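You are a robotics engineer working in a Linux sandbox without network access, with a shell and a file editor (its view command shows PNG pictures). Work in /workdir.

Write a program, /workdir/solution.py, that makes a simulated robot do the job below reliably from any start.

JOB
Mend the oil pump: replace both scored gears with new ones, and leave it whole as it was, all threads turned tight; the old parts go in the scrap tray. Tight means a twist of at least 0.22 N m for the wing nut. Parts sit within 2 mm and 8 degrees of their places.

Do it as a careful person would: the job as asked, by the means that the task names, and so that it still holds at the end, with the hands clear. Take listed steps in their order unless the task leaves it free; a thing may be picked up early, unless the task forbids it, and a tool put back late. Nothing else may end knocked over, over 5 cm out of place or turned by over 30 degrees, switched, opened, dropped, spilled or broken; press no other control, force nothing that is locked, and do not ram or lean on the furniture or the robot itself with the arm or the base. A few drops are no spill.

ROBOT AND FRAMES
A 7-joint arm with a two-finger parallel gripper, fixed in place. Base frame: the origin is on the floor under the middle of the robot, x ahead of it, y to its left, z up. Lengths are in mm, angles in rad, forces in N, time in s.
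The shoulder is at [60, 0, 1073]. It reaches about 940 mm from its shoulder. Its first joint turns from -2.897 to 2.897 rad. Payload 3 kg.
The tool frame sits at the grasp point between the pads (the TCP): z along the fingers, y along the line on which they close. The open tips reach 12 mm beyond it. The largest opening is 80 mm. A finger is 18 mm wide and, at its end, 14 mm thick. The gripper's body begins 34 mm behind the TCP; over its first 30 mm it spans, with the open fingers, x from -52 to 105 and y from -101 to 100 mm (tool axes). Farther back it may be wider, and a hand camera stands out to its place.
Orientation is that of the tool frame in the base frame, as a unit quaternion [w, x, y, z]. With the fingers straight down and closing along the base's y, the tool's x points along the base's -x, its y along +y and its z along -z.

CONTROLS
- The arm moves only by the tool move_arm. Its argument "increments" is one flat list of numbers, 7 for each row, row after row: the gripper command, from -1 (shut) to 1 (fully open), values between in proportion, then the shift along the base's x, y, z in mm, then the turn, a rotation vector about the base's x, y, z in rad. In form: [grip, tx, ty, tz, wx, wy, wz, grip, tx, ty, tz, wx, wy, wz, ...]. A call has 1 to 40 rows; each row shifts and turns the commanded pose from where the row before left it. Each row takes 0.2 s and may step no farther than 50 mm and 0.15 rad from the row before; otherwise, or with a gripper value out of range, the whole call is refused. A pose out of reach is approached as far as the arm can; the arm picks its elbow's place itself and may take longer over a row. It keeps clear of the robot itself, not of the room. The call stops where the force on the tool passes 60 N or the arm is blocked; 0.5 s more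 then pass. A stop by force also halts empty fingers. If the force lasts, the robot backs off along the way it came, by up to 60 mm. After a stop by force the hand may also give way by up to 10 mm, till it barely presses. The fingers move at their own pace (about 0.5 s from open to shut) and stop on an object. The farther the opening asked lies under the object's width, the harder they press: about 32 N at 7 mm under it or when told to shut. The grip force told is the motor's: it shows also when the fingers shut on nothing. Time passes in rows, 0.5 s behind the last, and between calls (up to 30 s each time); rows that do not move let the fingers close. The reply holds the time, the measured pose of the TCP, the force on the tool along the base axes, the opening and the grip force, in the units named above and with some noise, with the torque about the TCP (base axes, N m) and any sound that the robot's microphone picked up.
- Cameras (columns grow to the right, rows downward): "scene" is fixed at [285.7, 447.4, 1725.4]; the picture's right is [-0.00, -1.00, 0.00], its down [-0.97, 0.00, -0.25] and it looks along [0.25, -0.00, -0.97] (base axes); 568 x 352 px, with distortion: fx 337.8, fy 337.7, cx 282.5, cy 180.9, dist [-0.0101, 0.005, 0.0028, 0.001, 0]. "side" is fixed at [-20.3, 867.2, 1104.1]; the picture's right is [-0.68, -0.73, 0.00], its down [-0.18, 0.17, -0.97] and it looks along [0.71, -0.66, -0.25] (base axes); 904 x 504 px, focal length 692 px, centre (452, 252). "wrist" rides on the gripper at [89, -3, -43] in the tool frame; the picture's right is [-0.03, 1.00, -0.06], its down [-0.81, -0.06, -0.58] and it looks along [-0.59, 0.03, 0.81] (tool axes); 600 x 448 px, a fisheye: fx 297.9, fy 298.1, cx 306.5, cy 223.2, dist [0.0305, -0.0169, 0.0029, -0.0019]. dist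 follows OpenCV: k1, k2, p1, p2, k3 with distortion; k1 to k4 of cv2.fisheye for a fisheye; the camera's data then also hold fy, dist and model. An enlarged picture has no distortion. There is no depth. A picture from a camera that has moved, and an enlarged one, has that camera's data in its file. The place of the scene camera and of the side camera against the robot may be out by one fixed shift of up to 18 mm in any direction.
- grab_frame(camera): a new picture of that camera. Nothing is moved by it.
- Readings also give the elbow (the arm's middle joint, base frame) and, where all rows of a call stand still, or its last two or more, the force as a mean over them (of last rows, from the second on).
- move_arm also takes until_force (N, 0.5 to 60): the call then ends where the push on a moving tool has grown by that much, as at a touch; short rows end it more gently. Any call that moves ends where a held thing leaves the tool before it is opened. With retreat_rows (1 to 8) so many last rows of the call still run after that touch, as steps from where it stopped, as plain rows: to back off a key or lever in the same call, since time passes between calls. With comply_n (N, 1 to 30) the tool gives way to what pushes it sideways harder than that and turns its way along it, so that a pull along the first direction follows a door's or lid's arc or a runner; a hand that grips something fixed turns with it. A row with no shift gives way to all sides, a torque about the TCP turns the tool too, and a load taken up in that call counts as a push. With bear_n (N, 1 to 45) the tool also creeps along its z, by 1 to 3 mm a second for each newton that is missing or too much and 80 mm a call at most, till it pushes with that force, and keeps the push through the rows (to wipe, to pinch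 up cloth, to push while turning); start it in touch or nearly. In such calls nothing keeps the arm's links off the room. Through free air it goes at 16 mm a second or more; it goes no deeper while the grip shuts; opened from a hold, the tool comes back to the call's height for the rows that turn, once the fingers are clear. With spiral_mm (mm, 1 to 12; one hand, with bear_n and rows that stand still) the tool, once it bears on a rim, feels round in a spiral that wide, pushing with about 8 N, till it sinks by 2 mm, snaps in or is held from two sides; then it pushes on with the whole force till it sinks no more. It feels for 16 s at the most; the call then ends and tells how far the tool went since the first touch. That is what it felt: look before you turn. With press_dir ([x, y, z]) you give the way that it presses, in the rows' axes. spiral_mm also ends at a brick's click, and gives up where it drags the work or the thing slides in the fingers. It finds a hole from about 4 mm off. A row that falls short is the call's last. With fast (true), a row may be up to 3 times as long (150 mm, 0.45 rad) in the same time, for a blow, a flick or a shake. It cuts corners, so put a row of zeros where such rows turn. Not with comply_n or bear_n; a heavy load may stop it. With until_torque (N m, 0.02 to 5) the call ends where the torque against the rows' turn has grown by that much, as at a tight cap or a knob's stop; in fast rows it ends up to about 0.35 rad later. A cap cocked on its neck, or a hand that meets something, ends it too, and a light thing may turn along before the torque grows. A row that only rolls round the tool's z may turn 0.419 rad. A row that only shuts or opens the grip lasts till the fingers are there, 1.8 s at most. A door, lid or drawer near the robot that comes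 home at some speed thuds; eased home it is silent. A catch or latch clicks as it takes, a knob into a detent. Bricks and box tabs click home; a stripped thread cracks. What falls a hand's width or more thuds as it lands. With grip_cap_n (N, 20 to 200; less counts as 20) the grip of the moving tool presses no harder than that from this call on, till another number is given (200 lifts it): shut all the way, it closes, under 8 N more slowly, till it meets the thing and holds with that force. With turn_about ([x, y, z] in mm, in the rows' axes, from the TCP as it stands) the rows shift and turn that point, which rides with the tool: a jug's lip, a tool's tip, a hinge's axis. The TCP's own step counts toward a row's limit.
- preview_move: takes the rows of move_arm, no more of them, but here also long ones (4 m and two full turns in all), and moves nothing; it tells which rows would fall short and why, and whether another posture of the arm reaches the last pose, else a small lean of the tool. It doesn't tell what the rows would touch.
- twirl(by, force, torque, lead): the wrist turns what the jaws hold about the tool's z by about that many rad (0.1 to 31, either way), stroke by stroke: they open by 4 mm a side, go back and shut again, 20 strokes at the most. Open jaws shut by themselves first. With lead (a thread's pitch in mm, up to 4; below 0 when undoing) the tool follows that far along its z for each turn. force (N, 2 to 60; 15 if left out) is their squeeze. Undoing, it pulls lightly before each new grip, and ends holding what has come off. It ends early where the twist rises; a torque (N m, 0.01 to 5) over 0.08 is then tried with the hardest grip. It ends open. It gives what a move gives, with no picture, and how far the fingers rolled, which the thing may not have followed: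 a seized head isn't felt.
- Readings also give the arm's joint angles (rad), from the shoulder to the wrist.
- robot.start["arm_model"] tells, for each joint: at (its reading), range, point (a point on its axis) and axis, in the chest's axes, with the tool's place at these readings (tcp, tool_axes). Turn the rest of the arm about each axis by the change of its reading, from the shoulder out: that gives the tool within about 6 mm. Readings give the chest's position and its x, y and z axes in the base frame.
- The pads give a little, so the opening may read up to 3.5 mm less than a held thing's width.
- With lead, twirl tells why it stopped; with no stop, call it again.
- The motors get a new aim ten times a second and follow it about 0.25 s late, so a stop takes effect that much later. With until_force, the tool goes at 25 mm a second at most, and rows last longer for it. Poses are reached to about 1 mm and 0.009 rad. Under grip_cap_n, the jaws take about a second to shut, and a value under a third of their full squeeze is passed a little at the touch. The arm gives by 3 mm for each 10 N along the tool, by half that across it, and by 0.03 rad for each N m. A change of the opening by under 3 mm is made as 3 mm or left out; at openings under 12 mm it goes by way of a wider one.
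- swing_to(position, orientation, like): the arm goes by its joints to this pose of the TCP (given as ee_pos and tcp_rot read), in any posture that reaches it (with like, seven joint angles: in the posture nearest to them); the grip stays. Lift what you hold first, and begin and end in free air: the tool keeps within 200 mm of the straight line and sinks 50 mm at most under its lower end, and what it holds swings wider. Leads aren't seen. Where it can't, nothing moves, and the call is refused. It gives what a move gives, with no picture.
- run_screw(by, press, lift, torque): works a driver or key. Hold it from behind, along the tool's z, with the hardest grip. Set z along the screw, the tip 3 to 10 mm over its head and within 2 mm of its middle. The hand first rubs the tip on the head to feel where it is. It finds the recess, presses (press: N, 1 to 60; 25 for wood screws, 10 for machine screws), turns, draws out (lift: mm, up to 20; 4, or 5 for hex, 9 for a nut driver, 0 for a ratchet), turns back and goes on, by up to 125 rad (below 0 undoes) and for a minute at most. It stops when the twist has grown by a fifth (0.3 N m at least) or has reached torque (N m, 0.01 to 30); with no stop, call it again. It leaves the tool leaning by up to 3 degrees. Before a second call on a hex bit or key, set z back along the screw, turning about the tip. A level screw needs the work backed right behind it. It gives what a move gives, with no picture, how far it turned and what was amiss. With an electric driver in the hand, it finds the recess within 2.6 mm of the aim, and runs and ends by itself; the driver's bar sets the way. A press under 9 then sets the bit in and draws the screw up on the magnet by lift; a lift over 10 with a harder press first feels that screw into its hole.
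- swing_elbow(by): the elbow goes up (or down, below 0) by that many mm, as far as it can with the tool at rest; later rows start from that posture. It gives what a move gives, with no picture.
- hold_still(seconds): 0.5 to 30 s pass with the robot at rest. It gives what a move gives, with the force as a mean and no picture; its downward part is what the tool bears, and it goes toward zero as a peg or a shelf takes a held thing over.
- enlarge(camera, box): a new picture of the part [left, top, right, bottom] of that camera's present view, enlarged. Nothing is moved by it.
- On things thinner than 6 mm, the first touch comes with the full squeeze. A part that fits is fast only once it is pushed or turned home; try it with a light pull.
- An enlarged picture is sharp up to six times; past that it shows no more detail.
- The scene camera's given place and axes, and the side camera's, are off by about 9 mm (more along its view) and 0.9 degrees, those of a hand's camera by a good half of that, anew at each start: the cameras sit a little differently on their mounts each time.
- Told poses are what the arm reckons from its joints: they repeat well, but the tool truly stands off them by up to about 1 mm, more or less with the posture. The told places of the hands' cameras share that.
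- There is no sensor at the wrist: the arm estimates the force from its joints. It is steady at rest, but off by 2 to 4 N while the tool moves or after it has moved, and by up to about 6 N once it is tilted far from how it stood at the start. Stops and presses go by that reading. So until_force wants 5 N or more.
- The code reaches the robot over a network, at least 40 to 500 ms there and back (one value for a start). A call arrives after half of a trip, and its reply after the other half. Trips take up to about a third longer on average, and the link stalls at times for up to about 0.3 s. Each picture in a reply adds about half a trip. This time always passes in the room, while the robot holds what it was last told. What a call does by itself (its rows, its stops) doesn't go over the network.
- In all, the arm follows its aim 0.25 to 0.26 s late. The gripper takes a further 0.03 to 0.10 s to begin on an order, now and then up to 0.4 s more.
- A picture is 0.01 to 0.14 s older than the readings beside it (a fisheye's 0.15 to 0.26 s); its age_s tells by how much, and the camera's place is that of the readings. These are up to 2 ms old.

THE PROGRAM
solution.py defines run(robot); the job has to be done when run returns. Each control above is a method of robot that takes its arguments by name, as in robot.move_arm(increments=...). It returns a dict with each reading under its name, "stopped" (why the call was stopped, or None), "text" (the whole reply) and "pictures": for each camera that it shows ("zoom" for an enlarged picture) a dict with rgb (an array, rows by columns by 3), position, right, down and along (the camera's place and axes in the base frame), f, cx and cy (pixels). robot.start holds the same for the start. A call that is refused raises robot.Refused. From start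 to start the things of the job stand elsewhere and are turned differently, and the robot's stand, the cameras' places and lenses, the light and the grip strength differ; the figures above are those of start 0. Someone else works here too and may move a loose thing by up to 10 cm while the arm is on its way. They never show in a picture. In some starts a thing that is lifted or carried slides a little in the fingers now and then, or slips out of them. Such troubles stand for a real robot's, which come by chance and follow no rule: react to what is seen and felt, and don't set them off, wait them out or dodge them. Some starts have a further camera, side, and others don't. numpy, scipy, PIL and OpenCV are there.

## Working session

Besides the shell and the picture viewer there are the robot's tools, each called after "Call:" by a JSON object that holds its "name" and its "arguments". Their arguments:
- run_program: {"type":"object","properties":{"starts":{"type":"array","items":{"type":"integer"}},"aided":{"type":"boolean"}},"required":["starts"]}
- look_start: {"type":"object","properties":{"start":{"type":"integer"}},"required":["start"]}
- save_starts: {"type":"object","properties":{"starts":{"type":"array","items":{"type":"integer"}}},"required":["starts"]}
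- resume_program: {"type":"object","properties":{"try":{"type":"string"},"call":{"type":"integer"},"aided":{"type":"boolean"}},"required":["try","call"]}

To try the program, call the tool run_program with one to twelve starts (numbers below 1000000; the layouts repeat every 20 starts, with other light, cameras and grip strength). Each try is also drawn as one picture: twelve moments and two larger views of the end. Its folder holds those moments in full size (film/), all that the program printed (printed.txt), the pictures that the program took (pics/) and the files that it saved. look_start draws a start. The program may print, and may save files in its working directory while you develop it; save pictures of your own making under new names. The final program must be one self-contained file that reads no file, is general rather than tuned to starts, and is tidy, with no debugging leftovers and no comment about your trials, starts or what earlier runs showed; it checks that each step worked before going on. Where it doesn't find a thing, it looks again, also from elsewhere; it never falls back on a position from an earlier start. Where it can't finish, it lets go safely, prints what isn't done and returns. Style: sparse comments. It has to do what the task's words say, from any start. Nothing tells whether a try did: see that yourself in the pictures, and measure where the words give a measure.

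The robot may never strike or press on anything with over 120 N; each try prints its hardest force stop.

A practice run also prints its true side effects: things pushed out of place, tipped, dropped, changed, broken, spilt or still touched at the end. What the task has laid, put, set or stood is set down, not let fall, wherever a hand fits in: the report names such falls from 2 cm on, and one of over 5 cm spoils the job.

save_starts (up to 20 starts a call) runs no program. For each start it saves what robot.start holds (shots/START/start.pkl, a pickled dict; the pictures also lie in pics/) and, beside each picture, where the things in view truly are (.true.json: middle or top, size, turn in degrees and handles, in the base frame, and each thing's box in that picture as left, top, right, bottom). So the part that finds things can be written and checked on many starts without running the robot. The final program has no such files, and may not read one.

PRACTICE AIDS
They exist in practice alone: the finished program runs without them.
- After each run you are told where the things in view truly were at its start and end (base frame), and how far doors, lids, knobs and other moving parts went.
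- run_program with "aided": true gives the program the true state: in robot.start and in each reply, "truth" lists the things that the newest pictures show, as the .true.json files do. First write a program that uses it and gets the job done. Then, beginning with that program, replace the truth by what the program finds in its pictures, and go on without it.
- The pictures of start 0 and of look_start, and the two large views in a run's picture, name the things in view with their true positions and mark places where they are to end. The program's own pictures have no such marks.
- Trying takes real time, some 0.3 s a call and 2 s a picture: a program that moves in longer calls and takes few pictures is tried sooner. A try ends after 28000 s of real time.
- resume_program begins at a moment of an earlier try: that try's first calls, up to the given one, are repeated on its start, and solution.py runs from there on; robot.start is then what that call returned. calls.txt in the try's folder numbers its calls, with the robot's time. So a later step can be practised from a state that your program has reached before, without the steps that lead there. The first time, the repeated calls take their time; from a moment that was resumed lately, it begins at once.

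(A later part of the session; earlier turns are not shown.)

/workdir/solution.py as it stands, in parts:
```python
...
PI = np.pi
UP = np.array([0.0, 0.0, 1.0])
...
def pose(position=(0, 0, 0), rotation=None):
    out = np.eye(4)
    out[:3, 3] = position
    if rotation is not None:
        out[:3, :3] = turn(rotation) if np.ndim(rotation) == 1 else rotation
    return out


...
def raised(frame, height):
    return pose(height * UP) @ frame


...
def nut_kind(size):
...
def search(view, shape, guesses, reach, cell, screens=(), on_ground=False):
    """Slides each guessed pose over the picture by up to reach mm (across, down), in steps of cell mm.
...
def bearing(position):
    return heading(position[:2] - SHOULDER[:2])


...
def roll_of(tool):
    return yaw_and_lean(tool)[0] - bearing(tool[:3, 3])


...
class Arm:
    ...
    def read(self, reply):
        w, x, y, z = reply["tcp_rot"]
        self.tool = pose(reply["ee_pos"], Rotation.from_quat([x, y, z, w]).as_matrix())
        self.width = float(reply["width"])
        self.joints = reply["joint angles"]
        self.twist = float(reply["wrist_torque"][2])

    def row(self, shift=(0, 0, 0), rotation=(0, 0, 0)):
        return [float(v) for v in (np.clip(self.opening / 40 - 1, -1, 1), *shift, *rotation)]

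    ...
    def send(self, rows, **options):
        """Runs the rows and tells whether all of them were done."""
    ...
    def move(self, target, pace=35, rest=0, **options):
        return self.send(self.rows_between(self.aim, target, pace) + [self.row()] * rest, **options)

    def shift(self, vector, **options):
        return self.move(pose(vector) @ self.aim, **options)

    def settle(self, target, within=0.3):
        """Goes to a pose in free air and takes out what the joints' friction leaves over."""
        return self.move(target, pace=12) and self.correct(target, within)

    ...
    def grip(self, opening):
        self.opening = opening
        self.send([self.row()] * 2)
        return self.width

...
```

```bash
cd /workdir
cat > dev/proof.py <<'E'


NUTS = {425: [(570, 484, 813, -29), (639, 419, 813, 28), (657, 507, 813, -31)],
        430: [(443, 392, 812, -47), (519, 328, 812, 20), (533, 421, 812, -47)]}


def run(robot):
    arm = Arm(robot)
    grasp = nut_kind(1.0).grasps[0]
    for x, y, z, yaw in NUTS[WHICH]:
        want = bearing(np.array([x, y, z])) + 1.2
        angle = np.radians(yaw) + PI * round((want - np.radians(yaw)) / PI)
        tool = pose((x, y, z - 10), angle * UP) @ grasp.frame
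        arm.opening = grasp.opening
        arm.move(raised(tool, 130))
        arm.settle(raised(tool, 30))
        arm.settle(tool)
        width = arm.grip(0)
        idle = []
        for _ in range(8):
            arm.send([arm.row()])
            idle.append(arm.twist)
        twists = []
        for _ in range(26):
            arm.send([arm.row(rotation=-0.05 * UP), arm.row()])
            now = [arm.twist]
            for _ in range(3):
                arm.send([arm.row()])
                now.append(arm.twist)
            twists.append(round(np.mean(now) - np.mean(idle), 2))
            if twists[-1] > 0.38:
                break
        print(f"nut yaw {yaw} width {width} idle {np.mean(idle):.2f} twists", *twists)
        arm.grip(grasp.opening)
        arm.shift(130 * UP, pace=15)
E
(cat bak/solution029.py; echo "WHICH = 425"; cat dev/proof.py) > solution.py
for s in 425 430; do tail -n1 runs/030_start$s/calls.txt; done
```

```text
891 1470.7 s move_arm
984 1610.8 s move_arm
```

Call:
{"name": "resume_program", "arguments": {"try": "030_start425", "call": 891}}

```text
start 425: the program ran to its end; ended at 1667 s after 183 calls; force stops 0; side effects: none; picture: runs/031_start425/film.png
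truly, at the start (base frame, mm): new gear middle [570.0, 699.0, 765.0], turned -76.0 degrees; new gear middle [383.0, 717.0, 765.0], turned 12.0 degrees; pump cover middle [631.0, 479.0, 809.0], turned -43.0 degrees; wing nut middle [570.0, 484.0, 813.0], turned -43.0 degrees; wing nut middle [639.0, 419.0, 813.0], turned -43.0 degrees; wing nut middle [657.0, 507.0, 813.0], turned -43.0 degrees; scored gear middle [613.0, 486.0, 792.0], turned -43.0 degrees; scored gear middle [639.0, 462.0, 792.0], turned -25.0 degrees; scrap tray top [826.0, 321.0, 740.0], turned -54.0 degrees
truly, at the end (base frame, mm): new gear middle [639.0, 462.0, 792.0], turned -25.0 degrees; new gear middle [614.0, 486.0, 792.0], turned -7.0 degrees; pump cover middle [631.0, 479.0, 809.0], turned -43.0 degrees; wing nut middle [570.0, 484.0, 813.0], turned -33.0 degrees; wing nut middle [639.0, 419.0, 813.0], turned 27.0 degrees; wing nut middle [657.0, 507.0, 813.0], turned -35.0 degrees; scored gear middle [799.0, 334.0, 765.0], turned -104.0 degrees; scored gear middle [832.0, 281.0, 765.0], turned -60.0 degrees; scrap tray top [826.0, 321.0, 740.0], turned -54.0 degrees; leaflet middle [841.0, 698.0, 868.0], turned -35.0 degrees; scrap tray middle [826.0, 321.0, 755.0], turned -54.0 degrees
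nut yaw -29 width 13.7 idle -0.01 twists 0.25 0.27 0.22 0.29 0.3 0.23 0.17 0.13 0.16 0.08 0.01 0.17 0.52
nut yaw 28 width 13.7 idle 0.01 twists 0.16 0.33 0.39
nut yaw -31 width 13.7 idle -0.02 twists 0.21 0.31 0.25 0.26 0.17 0.18 0.2 0.2 0.2 0.08 -0.04 0.14 0.52
```

```bash
cd /workdir && (cat bak/solution029.py; echo "WHICH = 430"; cat dev/proof.py) > solution.py && tail -n 40 solution.py | grep WHICH
```

```text
WHICH = 430
    for x, y, z, yaw in NUTS[WHICH]:
```

Call:
{"name": "resume_program", "arguments": {"try": "030_start430", "call": 984}}

```text
start 430: the program ran to its end; ended at 1743 s after 117 calls; force stops 0; side effects: none; picture: runs/032_start430/film.png
truly, at the start (base frame, mm): new gear middle [294.0, 465.0, 762.0], turned -37.0 degrees; new gear middle [339.0, 374.0, 762.0], turned 142.0 degrees; pump cover middle [507.0, 390.0, 807.0], turned -40.0 degrees; wing nut middle [443.0, 392.0, 814.0], turned 83.0 degrees; wing nut middle [519.0, 328.0, 813.0], turned -46.0 degrees; wing nut middle [533.0, 421.0, 814.0], turned -179.0 degrees; scored gear middle [489.0, 397.0, 790.0], turned -40.0 degrees; scored gear middle [516.0, 373.0, 790.0], turned -22.0 degrees; scrap tray top [745.0, 220.0, 735.0], turned -38.0 degrees
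truly, at the end (base frame, mm): new gear middle [489.0, 397.0, 790.0], turned -77.0 degrees; new gear middle [517.0, 373.0, 790.0], turned 158.0 degrees; pump cover middle [508.0, 390.0, 807.0], turned -40.0 degrees; wing nut middle [443.0, 392.0, 812.0], turned -56.0 degrees; wing nut middle [519.0, 328.0, 812.0], turned 19.0 degrees; wing nut middle [533.0, 421.0, 812.0], turned -54.0 degrees; scored gear middle [714.0, 233.0, 766.0], turned -81.0 degrees; scored gear middle [765.0, 193.0, 766.0], turned -30.0 degrees; scrap tray top [745.0, 220.0, 735.0], turned -38.0 degrees; leaflet middle [574.0, 672.0, 871.0], turned -45.0 degrees; scrap tray middle [745.0, 220.0, 748.0], turned -38.0 degrees
nut yaw -47 width 14.4 idle 0.08 twists 0.31 0.29 0.3 0.35 0.39
nut yaw 20 width 14.4 idle -0.11 twists 0.28 0.53
nut yaw -47 width 14.4 idle 0.04 twists 0.28 0.35 0.33 0.41
```

```bash
cd /workdir
cat > dev/curve.py <<'E'


def run(robot):
    arm = Arm(robot)
    grasp = nut_kind(1.0).grasps[0]
    x, y, z, yaw = 443, 392, 812, -47

    def true_yaw():
        truth = robot.grab_frame(camera="wrist")["truth"]
        things = truth["things"] if isinstance(truth, dict) else truth
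        near = [t for t in things if t["name"] == "wing nut" and np.hypot(t["centre"][0] - x, t["centre"][1] - y) < 9]
        return near[0]["yaw"] if near else None

    def log(tag, n=4):
        first = arm.twist
        now = []
        for _ in range(n):
            arm.send([arm.row()])
            now.append(arm.twist)
        mean = np.mean(now + [first])
        print(f"{tag} hand {np.degrees(roll_of(arm.tool)):.1f} nut {true_yaw()} first {first:.2f} mean {mean:.2f} w {arm.width}")
        return mean

    want = bearing(np.array([x, y, z])) + 1.2
    angle = np.radians(yaw) + PI * round((want - np.radians(yaw)) / PI)
    tool = pose((x, y, z - 10), angle * UP) @ grasp.frame
    arm.opening = grasp.opening
    arm.move(raised(tool, 130))
    arm.settle(raised(tool, 30))
    log("air", 8)
    for way in (-1, -1, 1, 1):
        arm.send([arm.row(rotation=way * 0.05 * UP)] * 2)
        log(f"air {way}", 8)
    arm.settle(tool)
    log("open", 8)
    arm.grip(0)
    log("shut", 8)
    for _ in range(40):
        arm.send([arm.row(rotation=-0.05 * UP)])
        if log("in") > 1.15:
            break
    arm.grip(grasp.opening)
    log("let go")
    arm.shift(130 * UP, pace=15)
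E
(cat bak/solution029.py; cat dev/curve.py) > solution.py
```

```text
(no output)
```

Call:
{"name": "resume_program", "arguments": {"try": "030_start430", "call": 984, "aided": true}}

```text
start 430: the program ran to its end; ended at 1854 s after 276 calls; force stops 0; side effects: none; picture: runs/033_start430/film.png
truly, at the start (base frame, mm): new gear middle [294.0, 465.0, 762.0], turned -37.0 degrees; new gear middle [339.0, 374.0, 762.0], turned 142.0 degrees; pump cover middle [507.0, 390.0, 807.0], turned -40.0 degrees; wing nut middle [443.0, 392.0, 814.0], turned 83.0 degrees; wing nut middle [519.0, 328.0, 813.0], turned -46.0 degrees; wing nut middle [533.0, 421.0, 814.0], turned -179.0 degrees; scored gear middle [489.0, 397.0, 790.0], turned -40.0 degrees; scored gear middle [516.0, 373.0, 790.0], turned -22.0 degrees; scrap tray top [745.0, 220.0, 735.0], turned -38.0 degrees
truly, at the end (base frame, mm): new gear middle [489.0, 397.0, 790.0], turned -77.0 degrees; new gear middle [517.0, 373.0, 790.0], turned 158.0 degrees; pump cover middle [508.0, 390.0, 807.0], turned -40.0 degrees; wing nut middle [443.0, 392.0, 812.0], turned -100.0 degrees; wing nut middle [519.0, 328.0, 812.0], turned 20.0 degrees; wing nut middle [533.0, 421.0, 812.0], turned -46.0 degrees; scored gear middle [714.0, 233.0, 766.0], turned -81.0 degrees; scored gear middle [765.0, 193.0, 766.0], turned -30.0 degrees; scrap tray top [745.0, 220.0, 735.0], turned -38.0 degrees; leaflet middle [574.0, 672.0, 871.0], turned -45.0 degrees; scrap tray middle [745.0, 220.0, 748.0], turned -38.0 degrees
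air hand 86.9 nut -47.0 first 0.12 mean 0.11 w 25.6
air -1 hand 81.5 nut -47.0 first 0.04 mean 0.03 w 25.6
air -1 hand 75.8 nut -47.0 first -0.05 mean -0.04 w 25.6
air 1 hand 81.3 nut -47.0 first 0.04 mean 0.06 w 25.6
air 1 hand 87.3 nut -47.0 first 0.09 mean 0.12 w 25.6
open hand 87.3 nut -47.0 first -0.01 mean -0.00 w 25.6
shut hand 87.3 nut -47.0 first 0.08 mean -0.01 w 14.4
in hand 84.8 nut -48.0 first 0.49 mean 0.27 w 14.4
in hand 82.0 nut -50.0 first 0.54 mean 0.30 w 14.4
in hand 79.1 nut -52.0 first 0.48 mean 0.25 w 14.7
in hand 76.2 nut -54.0 first 0.68 mean 0.37 w 14.7
in hand 73.5 nut -56.0 first 0.59 mean 0.20 w 14.7
in hand 70.5 nut -58.0 first 0.71 mean 0.31 w 14.7
in hand 67.9 nut -59.0 first 0.62 mean 0.33 w 14.7
in hand 64.8 nut -60.0 first 0.73 mean 0.36 w 15.0
in hand 61.8 nut -61.0 first 0.58 mean 0.34 w 15.0
in hand 59.1 nut -62.0 first 0.57 mean 0.24 w 15.4
in hand 56.0 nut -62.0 first 0.78 mean 0.31 w 15.4
in hand 53.2 nut -63.0 first 0.59 mean 0.31 w 15.4
in hand 50.3 nut -63.0 first 0.56 mean 0.19 w 15.4
in hand 47.4 nut -63.0 first 0.56 mean 0.29 w 15.4
in hand 44.3 nut -64.0 first 0.43 mean 0.17 w 15.4
in hand 41.4 nut -64.0 first 0.71 mean 0.33 w 15.4
in hand 39.1 nut -65.0 first 0.55 mean 0.40 w 15.4
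in hand 36.5 nut -66.0 first 0.59 mean 0.56 w 15.4
in hand 33.8 nut -67.0 first 0.92 mean 0.54 w 15.4
in hand 31.0 nut -70.0 first 0.72 mean 0.27 w 15.4
in hand 28.3 nut -72.0 first 0.72 mean 0.58 w 15.4
in hand 25.4 nut -75.0 first 0.69 mean 0.58 w 15.4
in hand 22.7 nut -78.0 first 1.24 mean 0.90 w 15.4
in hand 19.7 nut -81.0 first 1.36 mean 0.79 w 15.4
in hand 16.9 nut -83.0 first 1.47 mean 1.09 w 15.4
in hand 14.0 nut -86.0 first 1.53 mean 1.11 w 15.4
in hand 11.3 nut -89.0 first 1.09 mean 0.95 w 15.4
in hand 8.5 nut -91.0 first 1.43 mean 0.90 w 15.4
in hand 5.8 nut -94.0 first 1.04 mean 0.97 w 15.4
in hand 3.1 nut -97.0 first 1.53 mean 1.08 w 15.4
in hand 0.2 nut -99.0 first 1.63 mean 1.21 w 15.4
let go hand 0.5 nut -100.0 first 0.04 mean 0.04 w 25.3
```

```bash
cd /workdir
python - <<'E'
s=open('dev/curve.py').read()
a=s.index('    log("air", 8)')
s=s[:a]+'''    arm.settle(tool)
    log("open", 8)
    arm.grip(0)
    for _ in range(24):
        arm.send([arm.row(rotation=0.05 * UP)])
        log("out", 3)
    for _ in range(40):
        arm.send([arm.row(rotation=-0.05 * UP)])
        log("in", 5)
    arm.grip(grasp.opening)
    log("let go")
    arm.shift(130 * UP, pace=15)
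'''
s=s.replace("np.mean(now + [first])","np.mean(now)").replace("first = arm.twist\n","first, h0 = arm.twist, np.degrees(roll_of(arm.tool))\n").replace('{tag} hand ','{tag} {h0:.1f}>').replace(" mean {mean:.2f} w {arm.width}"," 2nd {now[0]:.2f} rest {mean:.2f}").replace("+ 1.2\n","+ 0.3\n")
open('dev/curve2.py','w').write(s)
E
(cat bak/solution029.py; cat dev/curve2.py) > solution.py
```

```text
(no output)
```

Call:
{"name": "resume_program", "arguments": {"try": "030_start430", "call": 984, "aided": true}}

```text
start 430: the program ran to its end; ended at 1984 s after 433 calls; force stops 0; side effects: none; picture: runs/034_start430/film.png
truly, at the start (base frame, mm): new gear middle [294.0, 465.0, 762.0], turned -37.0 degrees; new gear middle [339.0, 374.0, 762.0], turned 142.0 degrees; pump cover middle [507.0, 390.0, 807.0], turned -40.0 degrees; wing nut middle [443.0, 392.0, 814.0], turned 83.0 degrees; wing nut middle [519.0, 328.0, 813.0], turned -46.0 degrees; wing nut middle [533.0, 421.0, 814.0], turned -179.0 degrees; scored gear middle [489.0, 397.0, 790.0], turned -40.0 degrees; scored gear middle [516.0, 373.0, 790.0], turned -22.0 degrees; scrap tray top [745.0, 220.0, 735.0], turned -38.0 degrees
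truly, at the end (base frame, mm): new gear middle [489.0, 397.0, 790.0], turned -77.0 degrees; new gear middle [517.0, 373.0, 790.0], turned 158.0 degrees; pump cover middle [508.0, 390.0, 807.0], turned -40.0 degrees; wing nut middle [443.0, 392.0, 812.0], turned -64.0 degrees; wing nut middle [519.0, 328.0, 812.0], turned 20.0 degrees; wing nut middle [533.0, 421.0, 812.0], turned -46.0 degrees; scored gear middle [714.0, 233.0, 766.0], turned -81.0 degrees; scored gear middle [765.0, 193.0, 766.0], turned -30.0 degrees; scrap tray top [745.0, 220.0, 735.0], turned -38.0 degrees; leaflet middle [574.0, 672.0, 871.0], turned -45.0 degrees; scrap tray middle [745.0, 220.0, 748.0], turned -38.0 degrees
03
out 144.7>144.7 nut 10.0 first -0.02 2nd -0.01 rest -0.01
out 147.4>147.4 nut 12.0 first 0.01 2nd -0.02 rest -0.03
out 150.4>150.4 nut 15.0 first 0.04 2nd 0.05 rest 0.04
out 153.3>153.3 nut 18.0 first 0.11 2nd 0.12 rest 0.12
out 155.8>155.8 nut 21.0 first 0.08 2nd 0.10 rest 0.09
in 153.5>153.5 nut 18.0 first 0.16 2nd 0.17 rest 0.17
in 150.6>150.6 nut 15.0 first 0.10 2nd 0.08 rest 0.07
in 147.7>147.7 nut 13.0 first 0.02 2nd 0.01 rest -0.00
in 144.5>144.5 nut 9.0 first 0.12 2nd 0.09 rest 0.10
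in 142.0>142.0 nut 7.0 first 0.14 2nd 0.12 rest 0.13
in 138.9>138.9 nut 4.0 first 0.14 2nd 0.16 rest 0.14
in 136.5>136.4 nut 1.0 first 0.09 2nd 0.11 rest 0.10
in 133.1>133.1 nut -2.0 first 0.05 2nd 0.05 rest 0.04
in 130.3>130.3 nut -5.0 first -0.04 2nd -0.03 rest -0.04
in 127.6>127.6 nut -7.0 first -0.06 2nd -0.06 rest -0.06
in 124.6>124.6 nut -10.0 first -0.03 2nd -0.04 rest -0.04
in 122.0>121.8 nut -13.0 first 0.08 2nd 0.05 rest 0.06
in 119.0>119.0 nut -16.0 first -0.03 2nd -0.01 rest -0.02
in 116.1>115.9 nut -19.0 first -0.03 2nd 0.02 rest 0.02
in 113.3>113.1 nut -22.0 first 0.08 2nd 0.09 rest 0.02
in 110.8>110.6 nut -24.0 first 0.16 2nd 0.05 rest 0.13
in 107.9>107.4 nut -27.0 first 0.31 2nd 0.29 rest 0.17
in 104.9>104.7 nut -29.0 first 0.34 2nd 0.23 rest 0.17
in 102.3>101.9 nut -32.0 first 0.18 2nd 0.17 rest 0.12
in 99.4>98.9 nut -35.0 first 0.24 2nd 0.07 rest 0.15
in 96.9>96.4 nut -37.0 first 0.21 2nd 0.30 rest 0.12
in 93.9>93.4 nut -40.0 first 0.23 2nd 0.12 rest 0.13
in 91.0>90.4 nut -42.0 first 0.57 2nd 0.39 rest 0.29
in 88.3>87.7 nut -45.0 first 0.53 2nd 0.44 rest 0.33
in 85.6>84.8 nut -47.0 first 0.54 2nd 0.51 rest 0.32
in 82.8>82.0 nut -50.0 first 0.61 2nd 0.52 rest 0.40
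in 80.1>79.2 nut -52.0 first 0.78 2nd 0.58 rest 0.37
in 77.4>76.5 nut -54.0 first 0.74 2nd 0.43 rest 0.32
in 74.6>73.5 nut -56.0 first 0.86 2nd 0.54 rest 0.31
in 71.9>70.6 nut -58.0 first 0.61 2nd 0.38 rest 0.40
in 69.0>67.8 nut -59.0 first 0.81 2nd 0.43 rest 0.32
in 66.1>64.9 nut -60.0 first 0.99 2nd 0.47 rest 0.49
in 63.1>62.0 nut -61.0 first 0.78 2nd 0.48 rest 0.40
in 60.4>59.2 nut -62.0 first 0.87 2nd 0.45 rest 0.39
in 57.5>56.2 nut -62.0 first 0.54 2nd 0.59 rest 0.48
in 54.3>53.4 nut -63.0 first 0.53 2nd 0.23 rest 0.14
in 51.5>50.6 nut -63.0 first 0.69 2nd 0.52 rest 0.37
in 48.5>47.5 nut -64.0 first 0.63 2nd 0.20 rest 0.17
in 45.5>44.3 nut -64.0 first 0.60 2nd 0.44 rest 0.09
in 42.4>41.7 nut -64.0 first 0.41 2nd 0.13 rest 0.04
let go 41.6>41.6 nut -64.0 first 0.00 2nd -0.02 rest -0.02
```

```bash
cd /workdir && cp bak/solution029.py solution.py && cmp solution.py runs/030_start431/solution.py && echo "restored: same file as in the 20 tries"; head -12 runs/034_start430/printed.txt
python - <<'E'
import re,numpy as np,glob
from PIL import Image
P=[]
for f in ('runs/033_start430','runs/034_start430'):
    rows=[re.search(r'nut (\S+) first (\S+)',l).groups() for l in open(f+'/printed.txt') if l.startswith('in ')]
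    rows=np.array(rows,float)
    P+=[r for r,p in zip(rows[1:],rows) if p[0]-r[0]>=2 and r[0]<-22]
P=np.array(P); k,b=np.polyfit(P[:,0],P[:,1],1)
print(f'{len(P)} points: {-k:.4f} Nm/deg, seats at {-b/k:.0f}, 0.22 at {(0.22-b)/k:.0f}, left at -47 -> {k*-47+b:.2f} Nm')
ds=sorted(glob.glob('runs/030_*'));W,H=640,200
sheet=Image.new('RGB',(W*2,H*4))
for i,d in enumerate(ds):
    sheet.paste(Image.open(d+'/film.png').crop((0,600,1280,1000)).resize((W,H),Image.LANCZOS),((i%2)*W,(i//2)*H))
sheet.save('v/ends030.png')
E
cat runs/029_*/printed.txt runs/030_*/printed.txt | sort | uniq -c; grep -l slipped runs/029_*/printed.txt runs/030_*/printed.txt | wc -l
```

```text
restored: same file as in the 20 tries
open 87.2>87.2 nut -47.0 first -0.19 2nd -0.21 rest -0.19
out 89.5>90.2 nut -45.0 first -0.41 2nd -0.20 rest -0.11
out 92.2>92.8 nut -42.0 first -0.40 2nd -0.06 rest -0.05
out 95.2>95.8 nut -40.0 first -0.36 2nd -0.13 rest -0.12
out 98.5>98.9 nut -36.0 first -0.24 2nd 0.03 rest -0.02
out 101.0>101.5 nut -34.0 first -0.12 2nd 0.03 rest -0.10
out 104.2>104.6 nut -31.0 first -0.28 2nd -0.28 rest -0.12
out 107.0>107.2 nut -28.0 first -0.19 2nd -0.07 rest -0.11
out 110.2>110.2 nut -25.0 first -0.18 2nd -0.04 rest 0.00
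out 112.9>113.1 nut -22.0 first -0.13 2nd -0.02 rest 0.02
out 115.8>116.0 nut -19.0 first 0.15 2nd 0.21 rest 0.23
out 118.9>119.0 nut -16.0 first 0.03 2nd 0.03 rest 0.04
32 points: 0.0183 Nm/deg, seats at -18, 0.22 at -30, left at -47 -> 0.53 Nm
      2 Setback: the new gear is no longer where it was.
      3 Setback: the new gear slipped out of the fingers.
      2 Setback: the scored gear slipped out of the fingers.
      1 Setback: the wing nut is no longer where it was.
      5 Setback: the wing nut slipped out of the fingers.
     20 The pump is mended.
7
```

View /workdir/v/ends030.png

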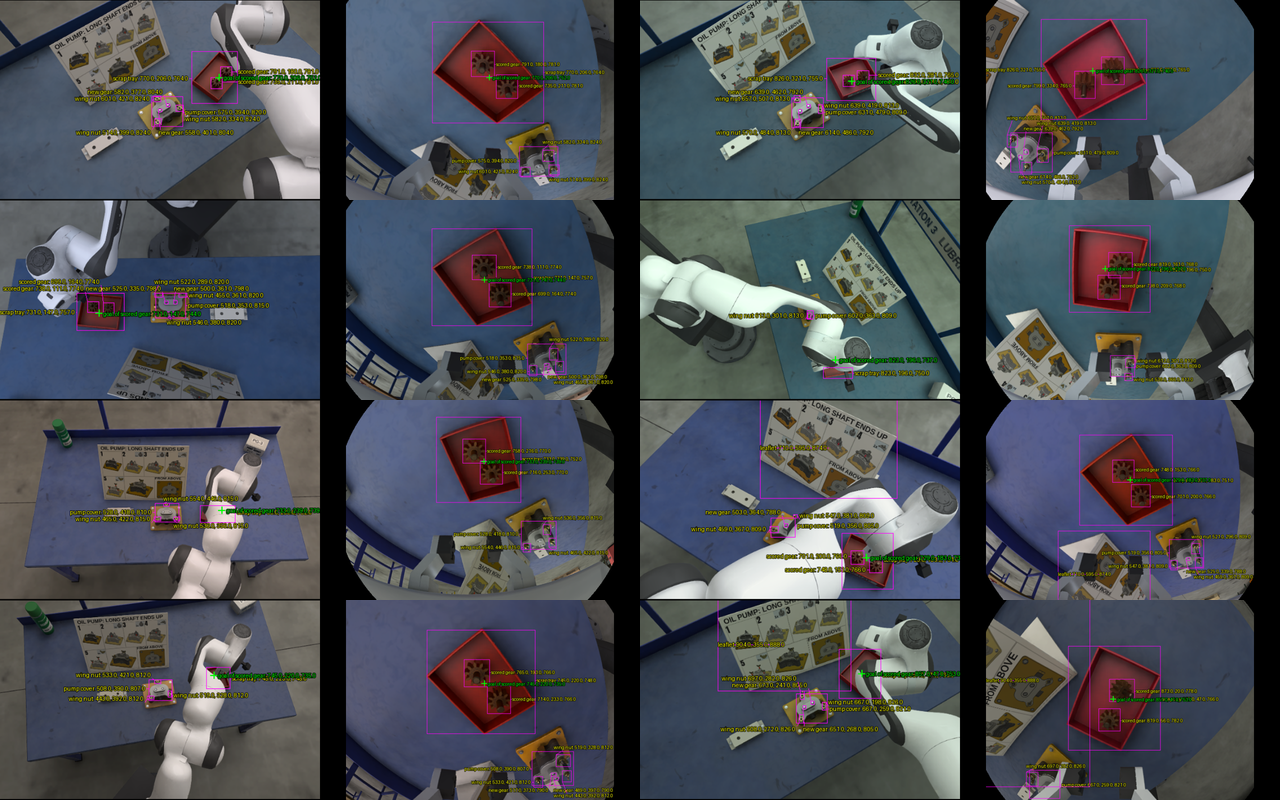

